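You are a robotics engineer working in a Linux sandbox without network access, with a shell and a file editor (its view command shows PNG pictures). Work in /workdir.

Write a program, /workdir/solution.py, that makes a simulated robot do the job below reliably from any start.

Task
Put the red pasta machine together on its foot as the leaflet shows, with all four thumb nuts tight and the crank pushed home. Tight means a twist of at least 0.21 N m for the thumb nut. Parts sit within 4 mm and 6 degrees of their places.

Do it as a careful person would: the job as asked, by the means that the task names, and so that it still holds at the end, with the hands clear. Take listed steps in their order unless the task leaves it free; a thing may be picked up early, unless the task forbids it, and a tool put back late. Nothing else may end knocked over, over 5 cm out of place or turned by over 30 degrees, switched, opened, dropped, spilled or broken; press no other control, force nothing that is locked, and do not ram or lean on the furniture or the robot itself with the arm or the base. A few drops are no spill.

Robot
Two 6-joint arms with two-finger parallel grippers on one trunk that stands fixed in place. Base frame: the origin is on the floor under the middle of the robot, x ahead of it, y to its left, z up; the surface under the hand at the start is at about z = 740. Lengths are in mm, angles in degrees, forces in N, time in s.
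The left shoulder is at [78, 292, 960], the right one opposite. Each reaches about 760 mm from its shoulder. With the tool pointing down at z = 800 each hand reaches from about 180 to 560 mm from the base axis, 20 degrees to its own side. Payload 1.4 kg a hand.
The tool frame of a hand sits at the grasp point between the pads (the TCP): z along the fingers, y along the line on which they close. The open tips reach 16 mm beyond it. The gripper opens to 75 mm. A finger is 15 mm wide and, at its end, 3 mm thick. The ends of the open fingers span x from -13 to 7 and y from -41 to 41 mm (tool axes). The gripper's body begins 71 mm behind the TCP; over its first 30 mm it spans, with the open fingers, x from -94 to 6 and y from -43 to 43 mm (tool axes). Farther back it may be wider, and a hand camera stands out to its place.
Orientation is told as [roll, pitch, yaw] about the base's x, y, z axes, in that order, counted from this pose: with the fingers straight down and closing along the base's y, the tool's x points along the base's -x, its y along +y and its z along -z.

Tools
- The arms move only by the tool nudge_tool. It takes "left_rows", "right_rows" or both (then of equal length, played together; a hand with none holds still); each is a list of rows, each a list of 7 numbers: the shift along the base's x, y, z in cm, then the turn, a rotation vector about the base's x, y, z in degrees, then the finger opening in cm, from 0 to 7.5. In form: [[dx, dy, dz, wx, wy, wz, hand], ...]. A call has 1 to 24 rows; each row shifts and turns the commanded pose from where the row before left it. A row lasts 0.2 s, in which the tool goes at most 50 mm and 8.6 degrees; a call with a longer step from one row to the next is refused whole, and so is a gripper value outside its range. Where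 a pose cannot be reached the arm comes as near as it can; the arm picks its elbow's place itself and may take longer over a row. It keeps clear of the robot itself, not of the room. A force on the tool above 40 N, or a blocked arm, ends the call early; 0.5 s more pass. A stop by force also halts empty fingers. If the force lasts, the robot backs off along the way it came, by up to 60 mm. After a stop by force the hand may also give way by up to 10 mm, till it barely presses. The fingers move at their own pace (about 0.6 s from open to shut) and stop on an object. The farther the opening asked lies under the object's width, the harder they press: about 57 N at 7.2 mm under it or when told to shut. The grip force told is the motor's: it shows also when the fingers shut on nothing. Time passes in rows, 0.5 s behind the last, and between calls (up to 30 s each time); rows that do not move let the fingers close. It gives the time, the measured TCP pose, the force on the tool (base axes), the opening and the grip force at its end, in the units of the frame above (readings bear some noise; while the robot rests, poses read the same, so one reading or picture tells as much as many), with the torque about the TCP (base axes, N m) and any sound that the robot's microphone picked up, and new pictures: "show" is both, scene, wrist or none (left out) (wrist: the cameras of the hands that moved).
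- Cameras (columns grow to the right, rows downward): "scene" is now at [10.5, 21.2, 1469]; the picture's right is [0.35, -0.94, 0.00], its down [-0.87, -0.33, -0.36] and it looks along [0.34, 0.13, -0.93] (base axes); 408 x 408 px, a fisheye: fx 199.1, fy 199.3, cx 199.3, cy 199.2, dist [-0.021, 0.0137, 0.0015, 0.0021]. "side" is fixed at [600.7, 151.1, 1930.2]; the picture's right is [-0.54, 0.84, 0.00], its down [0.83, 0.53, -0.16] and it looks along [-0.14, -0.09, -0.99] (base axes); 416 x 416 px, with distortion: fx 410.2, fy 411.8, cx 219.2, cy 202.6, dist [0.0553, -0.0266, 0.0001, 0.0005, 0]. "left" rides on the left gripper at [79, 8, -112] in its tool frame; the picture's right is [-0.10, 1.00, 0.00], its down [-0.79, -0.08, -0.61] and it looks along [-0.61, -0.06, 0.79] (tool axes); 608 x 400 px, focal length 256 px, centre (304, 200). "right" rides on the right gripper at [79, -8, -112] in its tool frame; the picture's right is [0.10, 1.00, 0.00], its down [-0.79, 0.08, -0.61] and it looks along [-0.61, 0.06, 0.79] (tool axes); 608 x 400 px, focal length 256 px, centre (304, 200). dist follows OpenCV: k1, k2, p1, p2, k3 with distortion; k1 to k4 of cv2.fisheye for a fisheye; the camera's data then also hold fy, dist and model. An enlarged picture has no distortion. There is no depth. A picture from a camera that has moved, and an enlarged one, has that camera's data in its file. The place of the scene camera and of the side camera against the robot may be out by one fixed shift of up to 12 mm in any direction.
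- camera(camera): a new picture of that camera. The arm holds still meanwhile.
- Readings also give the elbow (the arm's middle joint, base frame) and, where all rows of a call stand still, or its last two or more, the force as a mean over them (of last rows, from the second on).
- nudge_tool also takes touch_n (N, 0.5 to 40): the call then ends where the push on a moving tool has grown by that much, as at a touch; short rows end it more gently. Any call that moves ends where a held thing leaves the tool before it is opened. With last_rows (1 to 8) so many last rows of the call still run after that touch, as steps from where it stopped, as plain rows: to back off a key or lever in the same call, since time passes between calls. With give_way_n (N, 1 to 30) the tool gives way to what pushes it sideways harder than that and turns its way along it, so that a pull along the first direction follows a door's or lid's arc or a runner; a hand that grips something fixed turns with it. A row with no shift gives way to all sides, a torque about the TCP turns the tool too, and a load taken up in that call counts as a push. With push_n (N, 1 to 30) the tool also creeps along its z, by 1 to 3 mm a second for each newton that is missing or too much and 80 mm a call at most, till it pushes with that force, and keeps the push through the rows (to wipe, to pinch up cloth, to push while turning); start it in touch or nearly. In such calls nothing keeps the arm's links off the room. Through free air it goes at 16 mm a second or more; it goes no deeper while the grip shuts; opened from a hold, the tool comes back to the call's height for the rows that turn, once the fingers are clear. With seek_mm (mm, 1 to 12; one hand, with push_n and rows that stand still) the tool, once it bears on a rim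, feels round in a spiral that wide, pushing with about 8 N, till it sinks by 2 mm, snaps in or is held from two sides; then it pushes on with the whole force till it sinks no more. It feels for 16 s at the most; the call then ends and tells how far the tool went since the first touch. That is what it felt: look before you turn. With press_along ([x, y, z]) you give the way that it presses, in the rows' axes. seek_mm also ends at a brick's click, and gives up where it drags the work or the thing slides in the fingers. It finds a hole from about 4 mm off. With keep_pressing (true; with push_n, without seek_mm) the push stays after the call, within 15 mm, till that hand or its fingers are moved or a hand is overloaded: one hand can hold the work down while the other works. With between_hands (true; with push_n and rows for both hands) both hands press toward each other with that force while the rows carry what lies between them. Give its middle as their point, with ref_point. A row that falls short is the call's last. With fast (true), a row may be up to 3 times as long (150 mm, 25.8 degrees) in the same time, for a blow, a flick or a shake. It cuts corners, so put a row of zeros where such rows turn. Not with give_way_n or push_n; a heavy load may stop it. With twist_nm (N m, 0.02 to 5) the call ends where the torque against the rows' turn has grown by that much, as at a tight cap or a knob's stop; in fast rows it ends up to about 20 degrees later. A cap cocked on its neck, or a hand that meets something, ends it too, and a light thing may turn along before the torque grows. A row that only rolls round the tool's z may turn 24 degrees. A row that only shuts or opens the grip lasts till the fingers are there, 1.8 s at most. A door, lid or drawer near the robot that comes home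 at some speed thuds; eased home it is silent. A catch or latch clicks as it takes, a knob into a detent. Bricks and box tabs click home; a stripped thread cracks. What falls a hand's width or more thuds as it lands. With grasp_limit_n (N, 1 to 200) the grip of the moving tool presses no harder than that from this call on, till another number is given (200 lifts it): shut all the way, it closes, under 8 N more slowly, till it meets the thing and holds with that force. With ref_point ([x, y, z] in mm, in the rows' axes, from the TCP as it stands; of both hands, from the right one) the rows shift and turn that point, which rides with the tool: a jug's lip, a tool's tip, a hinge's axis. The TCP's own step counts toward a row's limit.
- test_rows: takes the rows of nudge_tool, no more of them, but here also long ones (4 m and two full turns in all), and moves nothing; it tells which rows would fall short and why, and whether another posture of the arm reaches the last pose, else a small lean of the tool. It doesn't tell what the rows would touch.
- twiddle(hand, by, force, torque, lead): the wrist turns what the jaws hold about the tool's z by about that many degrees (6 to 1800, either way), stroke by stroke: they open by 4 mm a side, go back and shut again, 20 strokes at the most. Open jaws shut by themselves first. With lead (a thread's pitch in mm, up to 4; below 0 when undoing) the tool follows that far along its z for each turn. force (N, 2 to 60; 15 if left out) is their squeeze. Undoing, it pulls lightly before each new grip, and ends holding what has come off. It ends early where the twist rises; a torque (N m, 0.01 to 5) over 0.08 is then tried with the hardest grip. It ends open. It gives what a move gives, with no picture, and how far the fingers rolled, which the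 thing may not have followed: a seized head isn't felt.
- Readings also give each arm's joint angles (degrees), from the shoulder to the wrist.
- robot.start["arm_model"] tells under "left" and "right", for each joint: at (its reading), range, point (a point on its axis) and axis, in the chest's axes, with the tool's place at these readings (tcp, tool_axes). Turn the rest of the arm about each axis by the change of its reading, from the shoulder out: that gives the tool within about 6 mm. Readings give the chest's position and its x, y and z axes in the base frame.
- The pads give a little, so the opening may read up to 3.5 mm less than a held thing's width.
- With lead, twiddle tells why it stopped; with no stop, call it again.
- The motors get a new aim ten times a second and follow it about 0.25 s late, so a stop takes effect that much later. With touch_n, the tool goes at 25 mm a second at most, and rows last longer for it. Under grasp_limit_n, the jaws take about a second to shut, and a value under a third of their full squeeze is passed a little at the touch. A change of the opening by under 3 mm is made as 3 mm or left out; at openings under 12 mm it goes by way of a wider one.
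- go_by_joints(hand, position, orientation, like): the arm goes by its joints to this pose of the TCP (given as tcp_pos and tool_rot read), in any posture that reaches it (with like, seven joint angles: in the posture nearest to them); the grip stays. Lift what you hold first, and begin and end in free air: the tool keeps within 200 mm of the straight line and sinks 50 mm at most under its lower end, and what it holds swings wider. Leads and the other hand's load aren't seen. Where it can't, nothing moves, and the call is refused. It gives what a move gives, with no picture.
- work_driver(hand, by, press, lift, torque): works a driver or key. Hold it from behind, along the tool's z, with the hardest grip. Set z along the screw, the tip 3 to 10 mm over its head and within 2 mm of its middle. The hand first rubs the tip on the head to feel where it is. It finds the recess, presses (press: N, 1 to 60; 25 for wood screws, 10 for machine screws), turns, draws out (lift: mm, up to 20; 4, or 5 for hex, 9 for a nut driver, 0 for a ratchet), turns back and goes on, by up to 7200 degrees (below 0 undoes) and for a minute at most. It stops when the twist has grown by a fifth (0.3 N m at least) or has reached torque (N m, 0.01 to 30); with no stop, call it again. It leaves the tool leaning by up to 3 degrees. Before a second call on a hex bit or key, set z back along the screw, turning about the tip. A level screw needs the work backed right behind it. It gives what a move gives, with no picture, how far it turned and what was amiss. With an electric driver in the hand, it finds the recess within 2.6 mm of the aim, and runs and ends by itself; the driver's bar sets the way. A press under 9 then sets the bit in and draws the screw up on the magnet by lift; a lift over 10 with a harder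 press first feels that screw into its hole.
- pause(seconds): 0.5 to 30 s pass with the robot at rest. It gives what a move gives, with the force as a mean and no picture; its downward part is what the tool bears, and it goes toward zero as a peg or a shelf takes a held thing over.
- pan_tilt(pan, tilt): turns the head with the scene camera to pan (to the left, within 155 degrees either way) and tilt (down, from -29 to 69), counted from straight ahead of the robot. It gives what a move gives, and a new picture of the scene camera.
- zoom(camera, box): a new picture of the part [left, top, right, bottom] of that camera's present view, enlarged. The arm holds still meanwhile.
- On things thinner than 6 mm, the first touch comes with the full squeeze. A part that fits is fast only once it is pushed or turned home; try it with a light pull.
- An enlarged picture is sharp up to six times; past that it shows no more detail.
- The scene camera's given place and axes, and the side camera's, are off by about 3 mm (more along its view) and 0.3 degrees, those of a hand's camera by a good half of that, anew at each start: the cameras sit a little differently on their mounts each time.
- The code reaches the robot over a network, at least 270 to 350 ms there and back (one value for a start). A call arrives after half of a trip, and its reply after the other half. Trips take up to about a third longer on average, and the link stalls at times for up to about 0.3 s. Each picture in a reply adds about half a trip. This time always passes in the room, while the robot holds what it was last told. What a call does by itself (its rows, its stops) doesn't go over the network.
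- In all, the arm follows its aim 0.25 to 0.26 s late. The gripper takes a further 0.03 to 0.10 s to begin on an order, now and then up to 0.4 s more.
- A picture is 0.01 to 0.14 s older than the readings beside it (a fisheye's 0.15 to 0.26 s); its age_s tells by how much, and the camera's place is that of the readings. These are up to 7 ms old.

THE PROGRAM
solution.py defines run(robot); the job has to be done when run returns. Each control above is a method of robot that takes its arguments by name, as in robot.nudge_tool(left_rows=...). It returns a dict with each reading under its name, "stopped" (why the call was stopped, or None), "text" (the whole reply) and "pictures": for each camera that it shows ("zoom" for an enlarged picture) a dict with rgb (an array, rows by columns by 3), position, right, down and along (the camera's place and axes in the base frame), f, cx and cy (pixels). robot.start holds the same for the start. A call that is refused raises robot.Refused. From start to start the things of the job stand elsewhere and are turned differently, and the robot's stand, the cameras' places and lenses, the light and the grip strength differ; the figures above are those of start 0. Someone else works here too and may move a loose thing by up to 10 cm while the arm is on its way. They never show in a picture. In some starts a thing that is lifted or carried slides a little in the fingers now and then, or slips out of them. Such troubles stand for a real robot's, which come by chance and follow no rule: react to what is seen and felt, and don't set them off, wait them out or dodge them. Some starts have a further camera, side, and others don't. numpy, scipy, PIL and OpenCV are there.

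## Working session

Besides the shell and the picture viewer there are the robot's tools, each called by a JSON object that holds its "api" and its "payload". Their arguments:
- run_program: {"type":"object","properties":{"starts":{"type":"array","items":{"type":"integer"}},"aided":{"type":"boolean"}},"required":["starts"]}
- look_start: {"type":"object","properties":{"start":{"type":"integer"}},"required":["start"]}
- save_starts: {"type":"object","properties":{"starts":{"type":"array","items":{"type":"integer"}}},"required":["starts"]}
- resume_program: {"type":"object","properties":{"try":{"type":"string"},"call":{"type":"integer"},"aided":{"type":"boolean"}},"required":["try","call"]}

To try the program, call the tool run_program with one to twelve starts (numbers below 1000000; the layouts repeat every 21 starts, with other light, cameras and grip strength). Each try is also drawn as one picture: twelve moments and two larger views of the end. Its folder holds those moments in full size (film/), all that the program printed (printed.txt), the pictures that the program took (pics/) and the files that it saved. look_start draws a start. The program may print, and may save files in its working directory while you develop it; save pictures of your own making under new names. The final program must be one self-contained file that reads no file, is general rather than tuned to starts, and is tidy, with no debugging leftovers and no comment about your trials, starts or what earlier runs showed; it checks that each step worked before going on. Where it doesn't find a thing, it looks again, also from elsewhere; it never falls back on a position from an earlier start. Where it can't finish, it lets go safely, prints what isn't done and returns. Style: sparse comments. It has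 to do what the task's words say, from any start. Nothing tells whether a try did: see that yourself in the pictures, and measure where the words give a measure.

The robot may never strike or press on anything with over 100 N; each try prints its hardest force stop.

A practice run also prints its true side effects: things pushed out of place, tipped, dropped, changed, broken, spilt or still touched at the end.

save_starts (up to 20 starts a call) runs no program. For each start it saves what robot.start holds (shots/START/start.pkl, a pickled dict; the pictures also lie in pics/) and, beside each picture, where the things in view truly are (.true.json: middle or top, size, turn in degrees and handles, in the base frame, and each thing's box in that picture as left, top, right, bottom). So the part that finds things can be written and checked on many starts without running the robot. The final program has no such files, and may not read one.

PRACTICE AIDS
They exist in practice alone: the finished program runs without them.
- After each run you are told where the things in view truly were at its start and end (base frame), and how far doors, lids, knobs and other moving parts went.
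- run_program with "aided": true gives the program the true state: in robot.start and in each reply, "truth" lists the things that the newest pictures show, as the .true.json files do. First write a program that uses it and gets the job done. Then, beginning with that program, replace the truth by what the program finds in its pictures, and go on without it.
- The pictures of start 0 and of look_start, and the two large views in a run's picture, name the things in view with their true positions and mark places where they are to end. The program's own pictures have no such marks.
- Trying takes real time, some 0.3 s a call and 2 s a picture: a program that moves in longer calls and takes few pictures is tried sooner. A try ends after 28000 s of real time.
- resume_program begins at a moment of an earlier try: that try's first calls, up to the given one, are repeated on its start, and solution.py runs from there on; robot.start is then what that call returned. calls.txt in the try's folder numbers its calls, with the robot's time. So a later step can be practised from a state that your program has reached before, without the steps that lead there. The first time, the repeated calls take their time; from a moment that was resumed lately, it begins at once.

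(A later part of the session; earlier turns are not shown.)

```bash
cd /workdir && wc -l src/*.py dev.py x1.py && cat src/a_math.py src/b_shapes.py src/c_parts.py
```

```text
   101 src/a_math.py
    92 src/b_shapes.py
   118 src/c_parts.py
   317 src/d_arm.py
   235 src/e_view.py
   255 src/f_bench.py
   545 src/g_plan.py
   248 src/h_eyes.py
   415 src/i_hands.py
   144 src/j_job.py
    96 dev.py
    25 x1.py
  2591 total
"""Puts the red pasta machine together as the leaflet shows (mm, degrees, N)."""
import copy
import itertools

import cv2
import numpy as np
from scipy.sparse.csgraph import dijkstra
from scipy.spatial import ConvexHull
from scipy.spatial.transform import Rotation

cv2.setNumThreads(1)
norm = np.linalg.norm
EYE = np.eye(3)
UP = np.array([0.0, 0.0, 1.0])
TABLE_Z = 740.0


# ---------------------------------------------------------------- poses

def rot(vector):
    return cv2.Rodrigues(np.radians(np.asarray(vector, float)))[0]


def rotvec(matrix):
    return np.degrees(Rotation.from_matrix(matrix[:3, :3]).as_rotvec())


def rx(a):
    return rot((a, 0, 0))


def ry(a):
    return rot((0, a, 0))


def rz(a):
    return rot((0, 0, a))


def pose(turn=EYE, place=(0, 0, 0)):
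    m = np.eye(4)
    m[:3, :3], m[:3, 3] = turn, place
    return m


def inv(m):
    return pose(m[:3, :3].T, -m[:3, :3].T @ m[:3, 3])


def apply(m, points):
    return np.asarray(points, float) @ m[:3, :3].T + m[:3, 3]


def shifted(m, by):
    return pose(m[:3, :3], m[:3, 3] + by)


def nudged(m, twist, about=None):
    """m shifted by twist[:3] and turned by twist[3:] about a point (its own origin if none is given)."""
    about = m[:3, 3] if about is None else about
    turn = rot(twist[3:])
    return pose(turn @ m[:3, :3], about + turn @ (m[:3, 3] - about) + twist[:3])


def offset(a, b):
    """The twist that takes pose b to pose a."""
    return np.r_[a[:3, 3] - b[:3, 3], rotvec(a[:3, :3] @ b[:3, :3].T)]


def twist_at(motion, point):
    return np.r_[apply(motion, point) - point, rotvec(motion)]


def skew(v):
    return np.array([[0, -v[2], v[1]], [v[2], 0, -v[0]], [-v[1], v[0], 0]])


def lever(arm):
    """Maps a twist about a point to the same motion told at the end of arm."""
    m = np.eye(6)
    m[:3, 3:] = -np.radians(skew(arm))
    return m


def spread(turn, *sigmas):
    """Covariance of a twist from sigmas along the columns of turn."""
    m = np.kron(np.eye(2), turn[:3, :3])
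    return m @ np.diag(np.square(sigmas)) @ m.T


def unit(v):
    return v / (norm(v, axis=-1, keepdims=True) + 1e-12)


def yaw_of(m):
    return np.degrees(np.arctan2(m[1, 0] - m[0, 1], m[0, 0] + m[1, 1]))


def angle(a, b):
    return np.degrees(np.arccos(np.clip(np.dot(unit(a), unit(b)), -1, 1)))


# ---------------------------------------------------------------- shapes

GREEN, RED, BRASS, BLUE, BLACK, WOOD, PALE, MIRROR, ANY = range(9)


class Piece:
    """A convex solid of one material."""

    def __init__(self, points, material):
        hull = ConvexHull(np.asarray(points, float))
        _, first, face = np.unique(hull.equations.round(4) + 0.0, axis=0, return_index=True, return_inverse=True)
        self.normals, self.levels = hull.equations[first, :3], -hull.equations[first, 3]
        self.corners, self.material = hull.points[hull.vertices], material
        self.low, self.high = self.corners.min(0), self.corners.max(0)
        self.edges = [(*hull.points[np.delete(hull.simplices[i], k)], self.normals[face[i]], self.normals[face[j]])
                      for i, near in enumerate(hull.neighbors) for k, j in enumerate(near)
                      if i < j and face[i] != face[j]]

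    def distance(self, points):
        outside = norm(np.maximum(self.low - points, points - self.high).clip(0), axis=-1)
        return np.maximum((points @ self.normals.T - self.levels).max(-1), np.where(outside > 0, outside, -np.inf))


def box(x, y, z, material):
    return Piece(list(itertools.product(x, y, z)), material)


def prism(outline, span, axis, material):
    return Piece([np.insert(np.array(p, float), axis, s) for p in outline for s in span], material)


def ring(centre, radius, axis, sides=20):
    a = (np.arange(sides) + 0.5) * 2 * np.pi / sides
    return np.insert(radius * np.c_[np.cos(a), np.sin(a)], axis, 0, 1) + centre


def lathe(centre, profile, axis, material, sides=20):
    return Piece(np.vstack([ring(centre + EYE[axis] * at, r, axis, sides) for at, r in profile]), material)


def loop(points, normal, closed=True):
    """A line drawn on a face: the rim of a hole, a pocket or a slot."""
    points = np.asarray(points, float)
    ends = zip(points, np.roll(points, -1, 0)) if closed else zip(points, points[1:])
    return [(a, b, np.array(normal, float), np.array(normal, float)) for a, b in ends]


class Shape:
    """Convex pieces with points sampled along their outer edges."""

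    def __init__(self, pieces, lines=(), step=2.5):
        self.pieces = pieces
        corners = np.vstack([p.corners for p in pieces])
        self.low, self.high = corners.min(0), corners.max(0)
        self.middle, self.radius = (self.low + self.high) / 2, norm(self.high - self.low) / 2
        self.corners, self.materials = corners, np.unique([p.material for p in pieces])
        rows = []
        for drawn, edges in [(0, p.edges) for p in pieces] + [(1, lines)]:
            for a, b, n1, n2 in edges:
                n = int(np.ceil(norm(b - a) / step))
                rows += [np.r_[a + (b - a) * (i + 0.5) / n, unit(b - a), n1, n2, drawn, norm(b - a) / n]
                         for i in range(n)]
        rows = np.array(rows)
        at, tangent, n1, drawn = rows[:, :3], rows[:, 3:6], rows[:, 6:9], rows[:, 12] > 0
        around = np.radians(np.arange(16) * 22.5 + 11.25)[:, None, None]
        probes = at + 0.15 * (n1 * np.cos(around) + np.cross(tangent, n1) * np.sin(around))
        filled = (self.distance(probes) < 0).sum(0)
        self.crease = drawn | (filled > 8) | (np.sum(n1 * rows[:, 9:12], 1) < 0.85)
        keep = drawn | (filled < 15) & ((filled != 8) | ~self.crease)
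        rows, self.crease = rows[keep], self.crease[keep]
        self.at, self.tangent, self.n1, self.n2 = (rows[:, i:i + 3] for i in (0, 3, 6, 9))
        self.length = rows[:, 13]

    def distance(self, points):
        return np.min([p.distance(points) for p in self.pieces], 0)

    def cast(self, origin, rays):
        """How far each ray runs till it meets the shape, and the material there."""
        depth, material = np.full(len(rays), np.inf), np.full(len(rays), ANY)
        rays = np.where(np.abs(rays) < 1e-9, 1e-9, rays)
        for p in self.pieces:
            a, b = (p.low - origin) / rays, (p.high - origin) / rays
            near = np.flatnonzero(np.minimum(a, b).max(1).clip(0) <= np.maximum(a, b).min(1))
            if len(near):
                slope = rays[near] @ p.normals.T
                t = (p.levels - p.normals @ origin) / np.where(np.abs(slope) < 1e-12, 1e-12, slope)
                enter, leave = np.where(slope < 0, t, 0).max(1), np.where(slope >= 0, t, np.inf).min(1)
                hit = (enter < leave) & (enter < depth[near])
                depth[near[hit]], material[near[hit]] = enter[hit], p.material
        return depth, material



# ---------------------------------------------------------------- the machine

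STUD_X, STUD_Y, STUD_TOP = 43.0, 87.0, 105.0
FRAME_TOP, YOKE_TOP, ROLLER_X, FOOT_HEIGHT = 62.0, 94.0, 13.5, 48.0
BOTH = (-1, 1)


def foot_shape():
    pieces = [box((-60, 60), (-102, 102), (-8, 0), PALE), box((-85, 85), (-105, 105), (-FOOT_HEIGHT, -8), WOOD)]
    for a in BOTH:
        pieces.append(box((a * 27, a * 30.7), (-55.4, 55.4), (0, 4), PALE))
        for b in BOTH:
            stud = [(0, 2.85), (STUD_TOP - 1.2, 2.85), (STUD_TOP, 1.7)]
            pieces += [lathe((a * STUD_X, b * STUD_Y, 0), stud, 2, PALE),
                       lathe((a * 73.3, b * 80, 0), [(-8, 3.9), (-5.4, 3.9)], 2, PALE)]
    return Shape(pieces)


def frame_shape(boss_radius, boss_material):
    lines = loop(ring((0, 23, 30), 5.4, 1), (0, 1, 0)) if boss_material == MIRROR else []
    for s in BOTH:
        a, b, c, d = s * 1.4, s * 25.6, s * 10.75, s * 16.25
        rim = [(c, -11), (c, -7.6), (a, -7.6), (a, 7.6), (b, 7.6), (b, -7.6), (d, -7.6), (d, -11)]
        lines += loop([(*p, FRAME_TOP) for p in rim], UP, False) + loop(ring((s * STUD_X, 0, FRAME_TOP), 3.6, 2), UP)
        lines += loop([(c, -11, FRAME_TOP), (c, -11, 40), (d, -11, 40), (d, -11, FRAME_TOP)], (0, -1, 0), False)
    return Shape([box((-55, 55), (-11, 11), (0, FRAME_TOP), RED),
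                  lathe((0, 0, 30), [(11, boss_radius), (23, boss_radius)], 1, boss_material)], lines)


def yoke_shape():
    pieces = [box((-55, 55), (-11, 11), (21, 31.8), RED), lathe((0, 0, 0), [(31.8, 3), (38, 3), (41, 1.6)], 2, PALE)]
    pieces += [box((s * 26.7, s * 55), (-11, 11), (0, 21), RED) for s in BOTH]
    return Shape(pieces, [e for s in BOTH for e in loop(ring((s * STUD_X, 0, 31.8), 3.6, 2), UP)])


def bearing_shape():
    pieces = [box((-11.5, 11.5), (-7, 7), (0, 11.2), BRASS)]
    for s in BOTH:
        prong = [(5.55, 11.2), (11.5, 11.2), (11.5, 30), (7.55, 30), (5.55, 26.8)]
        for outline in (prong, [(5.55, 11.2), (5.55, 14.5), (2.2, 11.2)]):
            pieces.append(prism([(s * x, z) for x, z in outline], (-7, 7), 1, BRASS))
    return Shape(pieces, step=1.2)


def hopper_shape():
    pieces, lines = [], []
    for s in BOTH:
        pieces += [prism([(s * 15.9, 0), (s * 13.25, 0), (s * 25.65, 34.4), (s * 28.3, 34.4)], (-67.8, 67.8), 1, PALE),
                   prism([(15.9, 0), (-15.9, 0), (-28.3, 34.4), (28.3, 34.4)], (s * 67.8, s * 71), 1, PALE),
                   box((-9.9, 9.9), (s * 71, s * 96.8), (0, 3.6), PALE)]
        lines += loop(ring((0, s * STUD_Y, 3.6), 3.85, 2), UP)
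    return Shape(pieces, lines)


def crank_shape():
    return Shape([lathe((0, 0, 0), [(0, 4), (20.4, 4), (21.4, 3)], 1, PALE),
                  lathe((0, 0, 0), [(-14, 9), (-13, 10), (-1, 10), (0, 9)], 1, PALE),
                  box((-5.6, 5.6), (-9.9, -5.2), (-63, -8), PALE),
                  lathe((0, 0, -58.4), [(-9.9, 6.6), (-12.9, 9.6), (-59.6, 9.6), (-64.6, 5.6)], 1, WOOD)], step=1.5)


def rack_shape():
    cleats = [box((x + a * gap, x + a * (gap + 4)), (b * 44, b * 56), (8, 12.5), WOOD)
              for x, gap in ((71.3, 2.6), (34, 2.6), (-13.6, 12), (-66.4, 12)) for a in BOTH for b in BOTH]
    return Shape([box((-90, 90), (-100, 100), (0, 8), WOOD)] + cleats, step=4)


SHAPES = {
    'leaflet': Shape([prism([(0, 0), (152, 264), (156, 264), (156, 0)], (-211.5, 211.5), 1, PALE)], step=6),
    'rack': rack_shape(),
    'machine': Shape([box((-57, 57), (-101, 101), (0, 112), RED)], step=50),
    'foot': foot_shape(),
    'dial frame': frame_shape(16, BLACK),
    'crank frame': frame_shape(11, MIRROR),
    'chute': Shape([prism([(-26, 0), (26, 0), (26, 35.5), (-26, 10)], (-74.5, 74.5), 1, PALE)]),
    'scraper': Shape([box((-2, 2), (-83, 83), (0, 11.2), BLUE), box((-2, 2), (-73, 73), (11.2, 15), BLUE)], step=1.5),
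    'bearing': bearing_shape(),
    'roller': Shape([lathe((0, 0, 0), [(-h, r), (h, r)], 1, PALE, 32) for h, r in ((74, 12.5), (93, 4.9))]),
    'yoke': yoke_shape(),
    'nut': Shape([lathe((0, 0, 0), [(4.7, 14), (17, 14)], 2, BLACK, 12), lathe((0, 0, 0), [(0, 8), (4.7, 8)], 2, BRASS)],
                 loop(ring((0, 0, 17), 3.3, 2), UP), step=1.2),
    'hopper': hopper_shape(),
    'crank': crank_shape(),
}


# ---------------------------------------------------------------- the gripper

# Along a finger: z, the x of its sloping edge, and how far its inner and outer face lie from the pad's plane.
FINGER = np.array([(16, -6, 0, 2.8), (-5, -25, 0.7, 7.3), (-38, -65, 1.9, 18.5), (-64, -94, 2.8, 28)])
FINGER_EDGE = 6.0
FINGERS = {s: Shape([Piece([(x, s * y, z) for z, far, *faces in pair for x in (FINGER_EDGE, far) for y in faces], BLACK)
                     for pair in zip(FINGER, FINGER[1:])], step=1.5) for s in BOTH}
TRUNK = Shape([box((-110, 112), (-460, 460), (820, 900), BLACK), box((-50, 50), (-50, 50), (900, 1550), BLACK)], step=200)
RAIL = Shape([box((-94, 7), (-46, 46), (-90, -62), BLACK)], step=20)


class Thing:
    def __init__(self, kind, place):
        self.become(kind, place)
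        self.fitted = self.upset = False
        self.evidence, self.moves, self.failures = np.zeros((2, 2)), 0, []

    def become(self, kind, place):
        self.kind, self.place, self.shape = kind, place, SHAPES[kind]

    def body(self):
        return self.shape, self.place

    def shunned(self, arm, grips):
        """An extra cost for grips like those that have failed."""
        return sum(4.0 * (hand is arm) * (norm(grips[:, :3, 3] - grip[:3, 3], axis=1) < 10)
                   * (grips[:, :3, 2] @ grip[:3, 2] > 0.96) for hand, grip in self.failures)

    def middle(self):
        return apply(self.place, self.shape.middle)
```

```bash
cd /workdir && cat src/d_arm.py
```

```text
# ---------------------------------------------------------------- kinematics

SIDES = {'left': 1, 'right': -1}
DOWN = np.diag([-1.0, 1.0, -1.0])
TOOL = pose(DOWN, (-44, 0, -166.3))
JOINT_LOW = np.array([-148.0, -88, 22, -87, 3, -118])
JOINT_HIGH = np.array([173.0, 118, 174, 87, 177, 118])
STIFFNESS = np.radians([80.0, 80, 80, 10, 10, 10])
LINK_WEIGHTS = [(1, (0, 0, 132), 13.7), (2, (122, 0, 55), 9.8), (3, (0, 0, -40), 4.4), (4, (0, 0, 0), 3.9),
                (6, (-30, 0, -110), 6.9)]


def hinge(axis, degrees, at):
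    a = np.radians(degrees)
    i, j = (axis + 1) % 3, (axis + 2) % 3
    m = np.tile(pose(EYE, at), np.shape(a) + (1, 1))
    m[..., i, i] = m[..., j, j] = np.cos(a)
    m[..., j, i], m[..., i, j] = np.sin(a), -np.sin(a)
    return m


def chain(side, q):
    """The frames of the six links and of the tool, for one posture or an array of them."""
    q = np.moveaxis(np.asarray(q, float), -1, 0)
    steps = [hinge(2, -side * q[0], (60, 300 * side, 960)), hinge(1, q[1], (20, 0, 0)), hinge(1, q[2] - 90, (0, 0, 264)),
             hinge(1, q[3] - 90, (245, 0, 60)), hinge(0, side * (q[4] - 90), (0, 0, -74)),
             hinge(2, side * q[5], (0, 0, 0)), TOOL]
    return list(itertools.accumulate(steps, np.matmul))


def solve(side, tool):
    """Joint angles for one tool pose or an array of them; nan out of reach."""
    flange = tool @ inv(TOOL)
    x, y, z = np.moveaxis(flange[..., :3, 3] - (60, 300 * side, 960), -1, 0)
    heading = np.degrees(np.arctan2(y, x))
    m = hinge(2, -heading, (0, 0, 0)) @ flange
    pitch = np.arctan2(m[..., 0, 2], m[..., 2, 2])
    roll, yaw = np.arcsin(np.clip(-m[..., 1, 2], -1, 1)), np.arctan2(m[..., 1, 0], m[..., 1, 1])
    out, up = np.hypot(x, y) - 20 + 74 * np.sin(pitch), z + 74 * np.cos(pitch)
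    upper, fore = 264, np.hypot(245, 60)
    with np.errstate(invalid='ignore'):
        bend = np.arccos((out ** 2 + up ** 2 - upper ** 2 - fore ** 2) / (2 * upper * fore))
    shoulder = np.arctan2(out, up) - np.arctan2(fore * np.sin(bend), upper + fore * np.cos(bend))
    elbow = bend + np.arctan2(60, 245)
    return np.stack([-side * heading, *np.degrees([shoulder, elbow, pitch + np.pi - shoulder - elbow]),
                     90 + side * np.degrees(roll), side * np.degrees(yaw)], -1)


def jacobian(side, q, point):
    """The twist of a point that rides with the tool, per degree of each joint."""
    links = chain(side, q)
    axes = np.array([m[:3, k] * s for m, k, s in zip(links, (2, 1, 1, 1, 0, 2), (-side, 1, 1, 1, side, side))])
    return np.c_[np.radians(np.cross(axes, point - np.array([m[:3, 3] for m in links[:6]]))), axes].T


def torques(side, q, point, wrench):
    return np.degrees(jacobian(side, q, point)[:3].T @ wrench[:3]) / 1000 + jacobian(side, q, point)[3:].T @ wrench[3:]


def slack(q):
    """How many degrees the nearest joint has left; negative out of reach."""
    return np.nan_to_num(np.minimum(q - JOINT_LOW, JOINT_HIGH - q).min(-1), nan=-99)


def picture_place(picture):
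    u, _, v = np.linalg.svd(np.array([picture['right'], picture['down'], picture['along']], float).T)
    return pose(u @ v, picture['position'])


# ---------------------------------------------------------------- an arm

class Trouble(Exception):
    """A step did not work out."""


class Slipped(Trouble):
    """A part has left the hand."""


class Arm:
    """Moves one arm against its friction and keeps track of how far its readings are from the truth."""

    # The error holds: joint offsets, shift of the base, twist of the camera, passing joint errors (play and flex).
    ERROR_SIGMAS = np.r_[1.5, 2.5, 2.5, 2.5, 1.5, 1.5, 8, 8, 5, 2, 2, 2, 0.25, 0.25, 0.25, [0.15] * 6]
    LEAST_STEP = np.array([0.06, 0.15, 0.35, 0.1, 0.06, 0.08])
    STEP_NOISE = np.array([0.08, 0.2, 0.45, 0.14, 0.08, 0.1])

    def __init__(self, robot, name):
        self.robot, self.name, self.side = robot, name, SIDES[name]
        self.error, self.error_cov = np.zeros(21), np.diag(self.ERROR_SIGMAS ** 2)
        self.command = self.read_tool(robot.start)
        self.lens = View(robot.start['pictures'][name], picture_place(robot.start['pictures'][name]))
        self.mount = inv(self.command) @ self.lens.place
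        self.q = solve(self.side, self.command)
        self.width = self.opening = min(75.0, robot.start[name + '_gripper_width'])
        self.bias, self.extra_band = np.array([0, -0.2, -0.15, -0.1, 0, 0]), np.zeros(6)
        self.pulse_leads = {way: np.zeros(6) for way in BOTH}
        self.held = self.in_hand = None
        self.weight, self.force, self.parked, self.heard = 0.0, np.zeros(3), False, ''

    def read_tool(self, reply):
        turn = Rotation.from_euler('xyz', reply[self.name + '_tool_rot'], degrees=True).as_matrix()
        return pose(turn @ DOWN, reply[self.name + '_tcp_pos'])

    def links(self, q=None, error=None):
        q, error = self.q if q is None else q, self.error if error is None else error
        shift = pose(EYE, error[6:9])
        return [shift @ m for m in chain(self.side, q + error[:6] + error[15:])]

    def tool(self, q=None):
        return self.links(q)[6]

    def camera(self, q=None, error=None):
        error = self.error if error is None else error
        return self.links(q, error)[6] @ nudged(self.mount, error[9:15])

    def joints(self, tool):
        return solve(self.side, pose(EYE, -self.error[6:9]) @ tool) - self.error[:6] - self.error[15:]

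    def jacobian(self, point, q=None):
        q = self.q if q is None else q
        return jacobian(self.side, q + self.error[:6], point - self.error[6:9])

    def note_joints(self, q):
        moved = np.abs(q - self.q)
        fade = np.r_[np.ones(15), np.exp(-moved.max() / 25) * np.ones(6)]
        noise = np.r_[np.zeros(15), 0.15 ** 2 * (1 - fade[15:] ** 2) + 0.1 ** 2 * np.minimum(moved / 0.5, 1) + 0.02 ** 2]
        self.error = self.error * fade
        self.error_cov = self.error_cov * np.outer(fade, fade) + np.diag(noise)
        self.q = q
        self.carry()

    def note_picture(self, picture):
        q = solve(self.side, picture_place(picture) @ inv(self.mount))
        if np.isfinite(q).all():
            self.note_joints(q)

    def carry(self):
        if self.held:
            self.held.place = self.tool() @ self.in_hand

    def sensitivity(self, place_of, point):
        """How each part of the error moves a point that rides with place_of(error)."""
        now = place_of(self.error)
        return lever(point - now[:3, 3]) @ np.array([offset(place_of(self.error + 0.01 * e), now) / 0.01 for e in np.eye(21)]).T

    def doubt(self, point):
        """The covariance of the camera's place, told at a point."""
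        slope = self.sensitivity(lambda error: self.camera(error=error), point)
        return slope @ self.error_cov @ slope.T

    def learn(self, place_of, seen, point, information, floor=(0.3, 0.1)):
        """Takes in that place_of(error) was measured as seen; information holds for a twist about point."""
        information = np.linalg.solve(np.eye(6) + information * np.repeat(floor, 3) ** 2, information)
        prior = self.error
        for _ in range(3):
            slope, motion = self.sensitivity(place_of, point), seen @ inv(place_of(self.error))
            gain = self.error_cov @ slope.T @ np.linalg.solve(information @ slope @ self.error_cov @ slope.T + np.eye(6), information)
            self.error = prior + gain @ (twist_at(motion, point) + slope @ (self.error - prior))
        self.error_cov = self.error_cov - gain @ slope @ self.error_cov
        self.error_cov = (self.error_cov + self.error_cov.T) / 2
        self.carry()

    def band(self, q):
        """How far a joint's aim has to lead before it moves."""
        links = chain(self.side, q)
        load = sum(w * norm((apply(links[k], at) - links[1][:3, 3])[:2]) for k, at, w in LINK_WEIGHTS) / 1000
        return np.array([0.45, 0.17 * (load + 0.3 * self.weight), 1.0, 1.3, 1.02, 0.97]) + self.extra_band

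    def rest_aim(self, q, wrench=None, point=(0, 0, 0)):
        """The aim that holds the arm and its load at q, exerting a wrench (N, N m) at a point of the tool."""
        tool = chain(self.side, q)[6]
        lead = 0 if wrench is None else torques(self.side, q, apply(tool, point), wrench)
        if self.held:
            middle = apply(tool @ self.in_hand, self.held.shape.middle)
            lead = lead + torques(self.side, q, middle, np.r_[self.weight * UP, 0, 0, 0])
        return q + self.bias + lead / STIFFNESS

    def send(self, aims, openings=None, **options):
        """Plays joint aims, one a row, cut into rows that the robot takes."""
        rows, ends, last, pace = [], [], self.command, 3 if options.get('fast') else 1
        for i, aim in enumerate(aims):
            self.opening = float(np.clip(self.opening if openings is None else openings[i], 0, 75))
            step = offset(chain(self.side, np.clip(aim, JOINT_LOW, JOINT_HIGH))[6], last)
            count = int(max(norm(step[:3]) / 49, norm(step[3:]) / 8.4) / pace) + 1
            for _ in range(count):
                last = nudged(last, step / count)
                rows.append([*map(float, step / count / (10, 10, 10, 1, 1, 1)), self.opening / 10])
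                ends.append(last)
        self.parked, self.heard = False, ''
        for i in range(0, len(rows), 24):
            reply = self.robot.nudge_tool(**{self.name + '_rows': rows[i:i + 24]}, **options)
            self.take(reply, ends[i:i + 24][-1])
            self.heard += reply['text']
            if reply['stopped'] and 'twist_nm' in options:
                return True
            if reply['stopped']:
                raise (Slipped if 'left the tool' in reply['stopped'] else Trouble)(reply['stopped'])
            if 'out of reach' in reply['text']:
                self.reset_command()
                raise Trouble('out of reach')

    def take(self, reply, command):
        tool = self.read_tool(reply)
        self.command = tool if reply['stopped'] else command
        self.width, self.force = reply[self.name + '_gripper_width'], np.array(reply[self.name + '_contact_force'])
        self.torque = np.array(reply[self.name + '_wrist_torque'])  # DEBUG
        q = solve(self.side, tool)
        self.note_joints(q if np.isfinite(q).all() else np.delete(reply[self.name + '_joint angles'], 2))

    def reset_command(self):
        """Rows are relative, so after one has fallen short the command is set anew by an absolute move."""
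        q = np.clip(self.q, JOINT_LOW + 1, JOINT_HIGH - 1)
        self.command = chain(self.side, q)[6]
        angles = Rotation.from_matrix(self.command[:3, :3] @ DOWN).as_euler('xyz', degrees=True)
        try:
            self.take(self.robot.go_by_joints(hand=self.name, position=self.command[:3, 3].tolist(), orientation=angles.tolist(),
                                              like=np.insert(q, 2, 0).tolist()), self.command)
        except self.robot.Refused:
            pass

    def leads(self, path, least):
        """For each waypoint, the way that each joint is being driven: -1, 0 or 1."""
        reached, way, ways = self.q.copy(), np.zeros(6), []
        for i, q in enumerate(path):
            ahead = path[min(i + 2, len(path) - 1)] - reached
            turning = (np.abs(ahead) > least) & (np.sign(ahead) == np.sign(q - reached))
            way = np.where(turning, np.sign(ahead), way)
            reached = np.where((q - reached) * way > 0, q, reached)
            ways.append(way)
        return np.array(ways)

    def follow(self, path, opening=None, free=True):
        """Runs through joint waypoints, one a row. In free air it learns from where the joints come to rest."""
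        start, ways = self.q, self.leads(path, self.LEAST_STEP)
        aims = [self.rest_aim(q) + way * self.band(q) for q, way in zip(path, ways)]
        aims += aims[-1:] * 2 + [self.rest_aim(path[-1])]
        self.send(aims, None if opening is None else [opening] * len(aims))
        if free:
            short = np.clip(path[-1] - self.q, -1.2, 1.2)
            driven = (ways[-1] != 0) & ((np.abs(self.q - start) > 0.25) | (short * ways[-1] > 0.3))
            self.bias = np.clip(self.bias + 0.25 * short * driven, -1.2, 1.2)
            self.extra_band = np.clip(self.extra_band + 0.1 * short * ways[-1] * driven, -0.5, 1.2)

    def stride(self, path, opening, lead=0.0, **options):
        """Sets the fingers, then runs briskly through joint waypoints."""
        aims = [self.rest_aim(q) + way * self.band(q) for q, way in zip(path, self.leads(path, self.LEAST_STEP))]
        aims = [self.rest_aim(self.q)] * 2 + aims[:-1] + [aims[-1] + lead] * 2 + [self.rest_aim(path[-1])]
        self.send(aims, [opening] * len(aims), fast=True, **options)

    def pressing(self, path, wrenches, point):
        """The aims for joint waypoints in contact. Small moves are left to the shoulder and to the wrenches."""
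        shoulder = np.arange(6) == 1
        ways = self.leads(path, np.where(shoulder, 0.15, 0.8))
        ways *= shoulder | (np.abs(np.diff([self.q, *path], axis=0)) > 0.03)
        return [self.rest_aim(q, w, point) + way * self.band(q) for q, w, way in zip(path, wrenches, ways)]

    def press(self, path, wrenches, point):
        aims = self.pressing(path, wrenches, point)
        self.send(aims + aims[-1:] + [self.rest_aim(path[-1])])

    def pulse(self, step, free=True):
        """Steps some joints a little, while their friction holds the others."""
        start, way = self.q, np.sign(step)
        rest = self.rest_aim(start + step)
        self.send([rest + way * self.band(start) + sum((way == w) * self.pulse_leads[w] for w in BOTH)] * 3 + [rest])
        short = np.clip(start + step - self.q, -1, 1) + 0.15 * way * (np.abs(self.q - start) < 0.05)
        log('     pulse', step, 'got', self.q - start)  # DEBUG
        for w in BOTH if free else ():
            self.pulse_leads[w] = np.clip(self.pulse_leads[w] + 0.75 * short * (way == w), -1.5, 1.5)

    def correction(self, goal, point, weights, later=()):
        """The joint steps that best take the tool to a goal at a point, and the weighted miss without them.

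        The joints named in later make their step afterwards, till the tool is there."""
        miss, slope = weights @ twist_at(goal @ inv(self.tool()), point), weights @ self.jacobian(point)
        noise, options = norm(slope, axis=0) * self.STEP_NOISE, []
        noise[list(later)] = 0
        for used in itertools.product(*[(True,) if j in later else (False, True) for j in range(6)]):
            used = np.array(used)
            part = slope * used
            step = np.linalg.solve(part.T @ part + np.diag(0.05 * noise ** 2 + 1e-6), part.T @ miss)
            options.append((np.hypot(norm(miss - part @ step), norm(noise[used] * np.hypot(1, step[used] / 2))), step * used))
        return min(options, key=lambda o: o[0])[1], options[0][0]

    def trim(self, goal, point, weights, pulses=3):
        for _ in range(pulses):
            step, miss = self.correction(goal, point, weights)
            if miss < 1 or not step.any():
                break
            self.pulse(step)

    def sweep(self, a, b, stride=40.0):
        """Joint waypoints from a to b, at most a stride apart at the tool."""
        tools = chain(self.side, np.linspace(a, b, 9))[6]
        steps = np.array([offset(m, n) for m, n in zip(tools[1:], tools)])
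        count = int(8 * max(norm(steps[:, :3], axis=1).max(), 5.5 * norm(steps[:, 3:], axis=1).max()) / stride) + 1
        return list(np.linspace(a, b, count + 1)[1:])

    def line(self, goal, stride=15.0):
        """Joint waypoints along the straight line to a tool pose."""
        start = self.tool()
        step = offset(goal, start)
        count = int(max(norm(step[:3]), 4 * norm(step[3:])) / stride) + 1
        path = self.joints(np.array([nudged(start, step * (i + 1) / count) for i in range(count)]))
        if slack(path[-1]) < -1:
            raise Trouble('out of reach')
        return list(path if np.isfinite(path).all() else np.linspace(self.q, path[-1], count + 1)[1:])

    def grip(self, opening, force=200):
        self.send([self.rest_aim(self.q)] * 2, [opening] * 2, grasp_limit_n=force)

    def gripper(self, tool=None, width=None):
        tool, width = self.tool() if tool is None else tool, self.width if width is None else width
        return [(FINGERS[s], tool @ pose(EYE, (0, s * width / 2, 0))) for s in BOTH] + [(RAIL, tool)]
```

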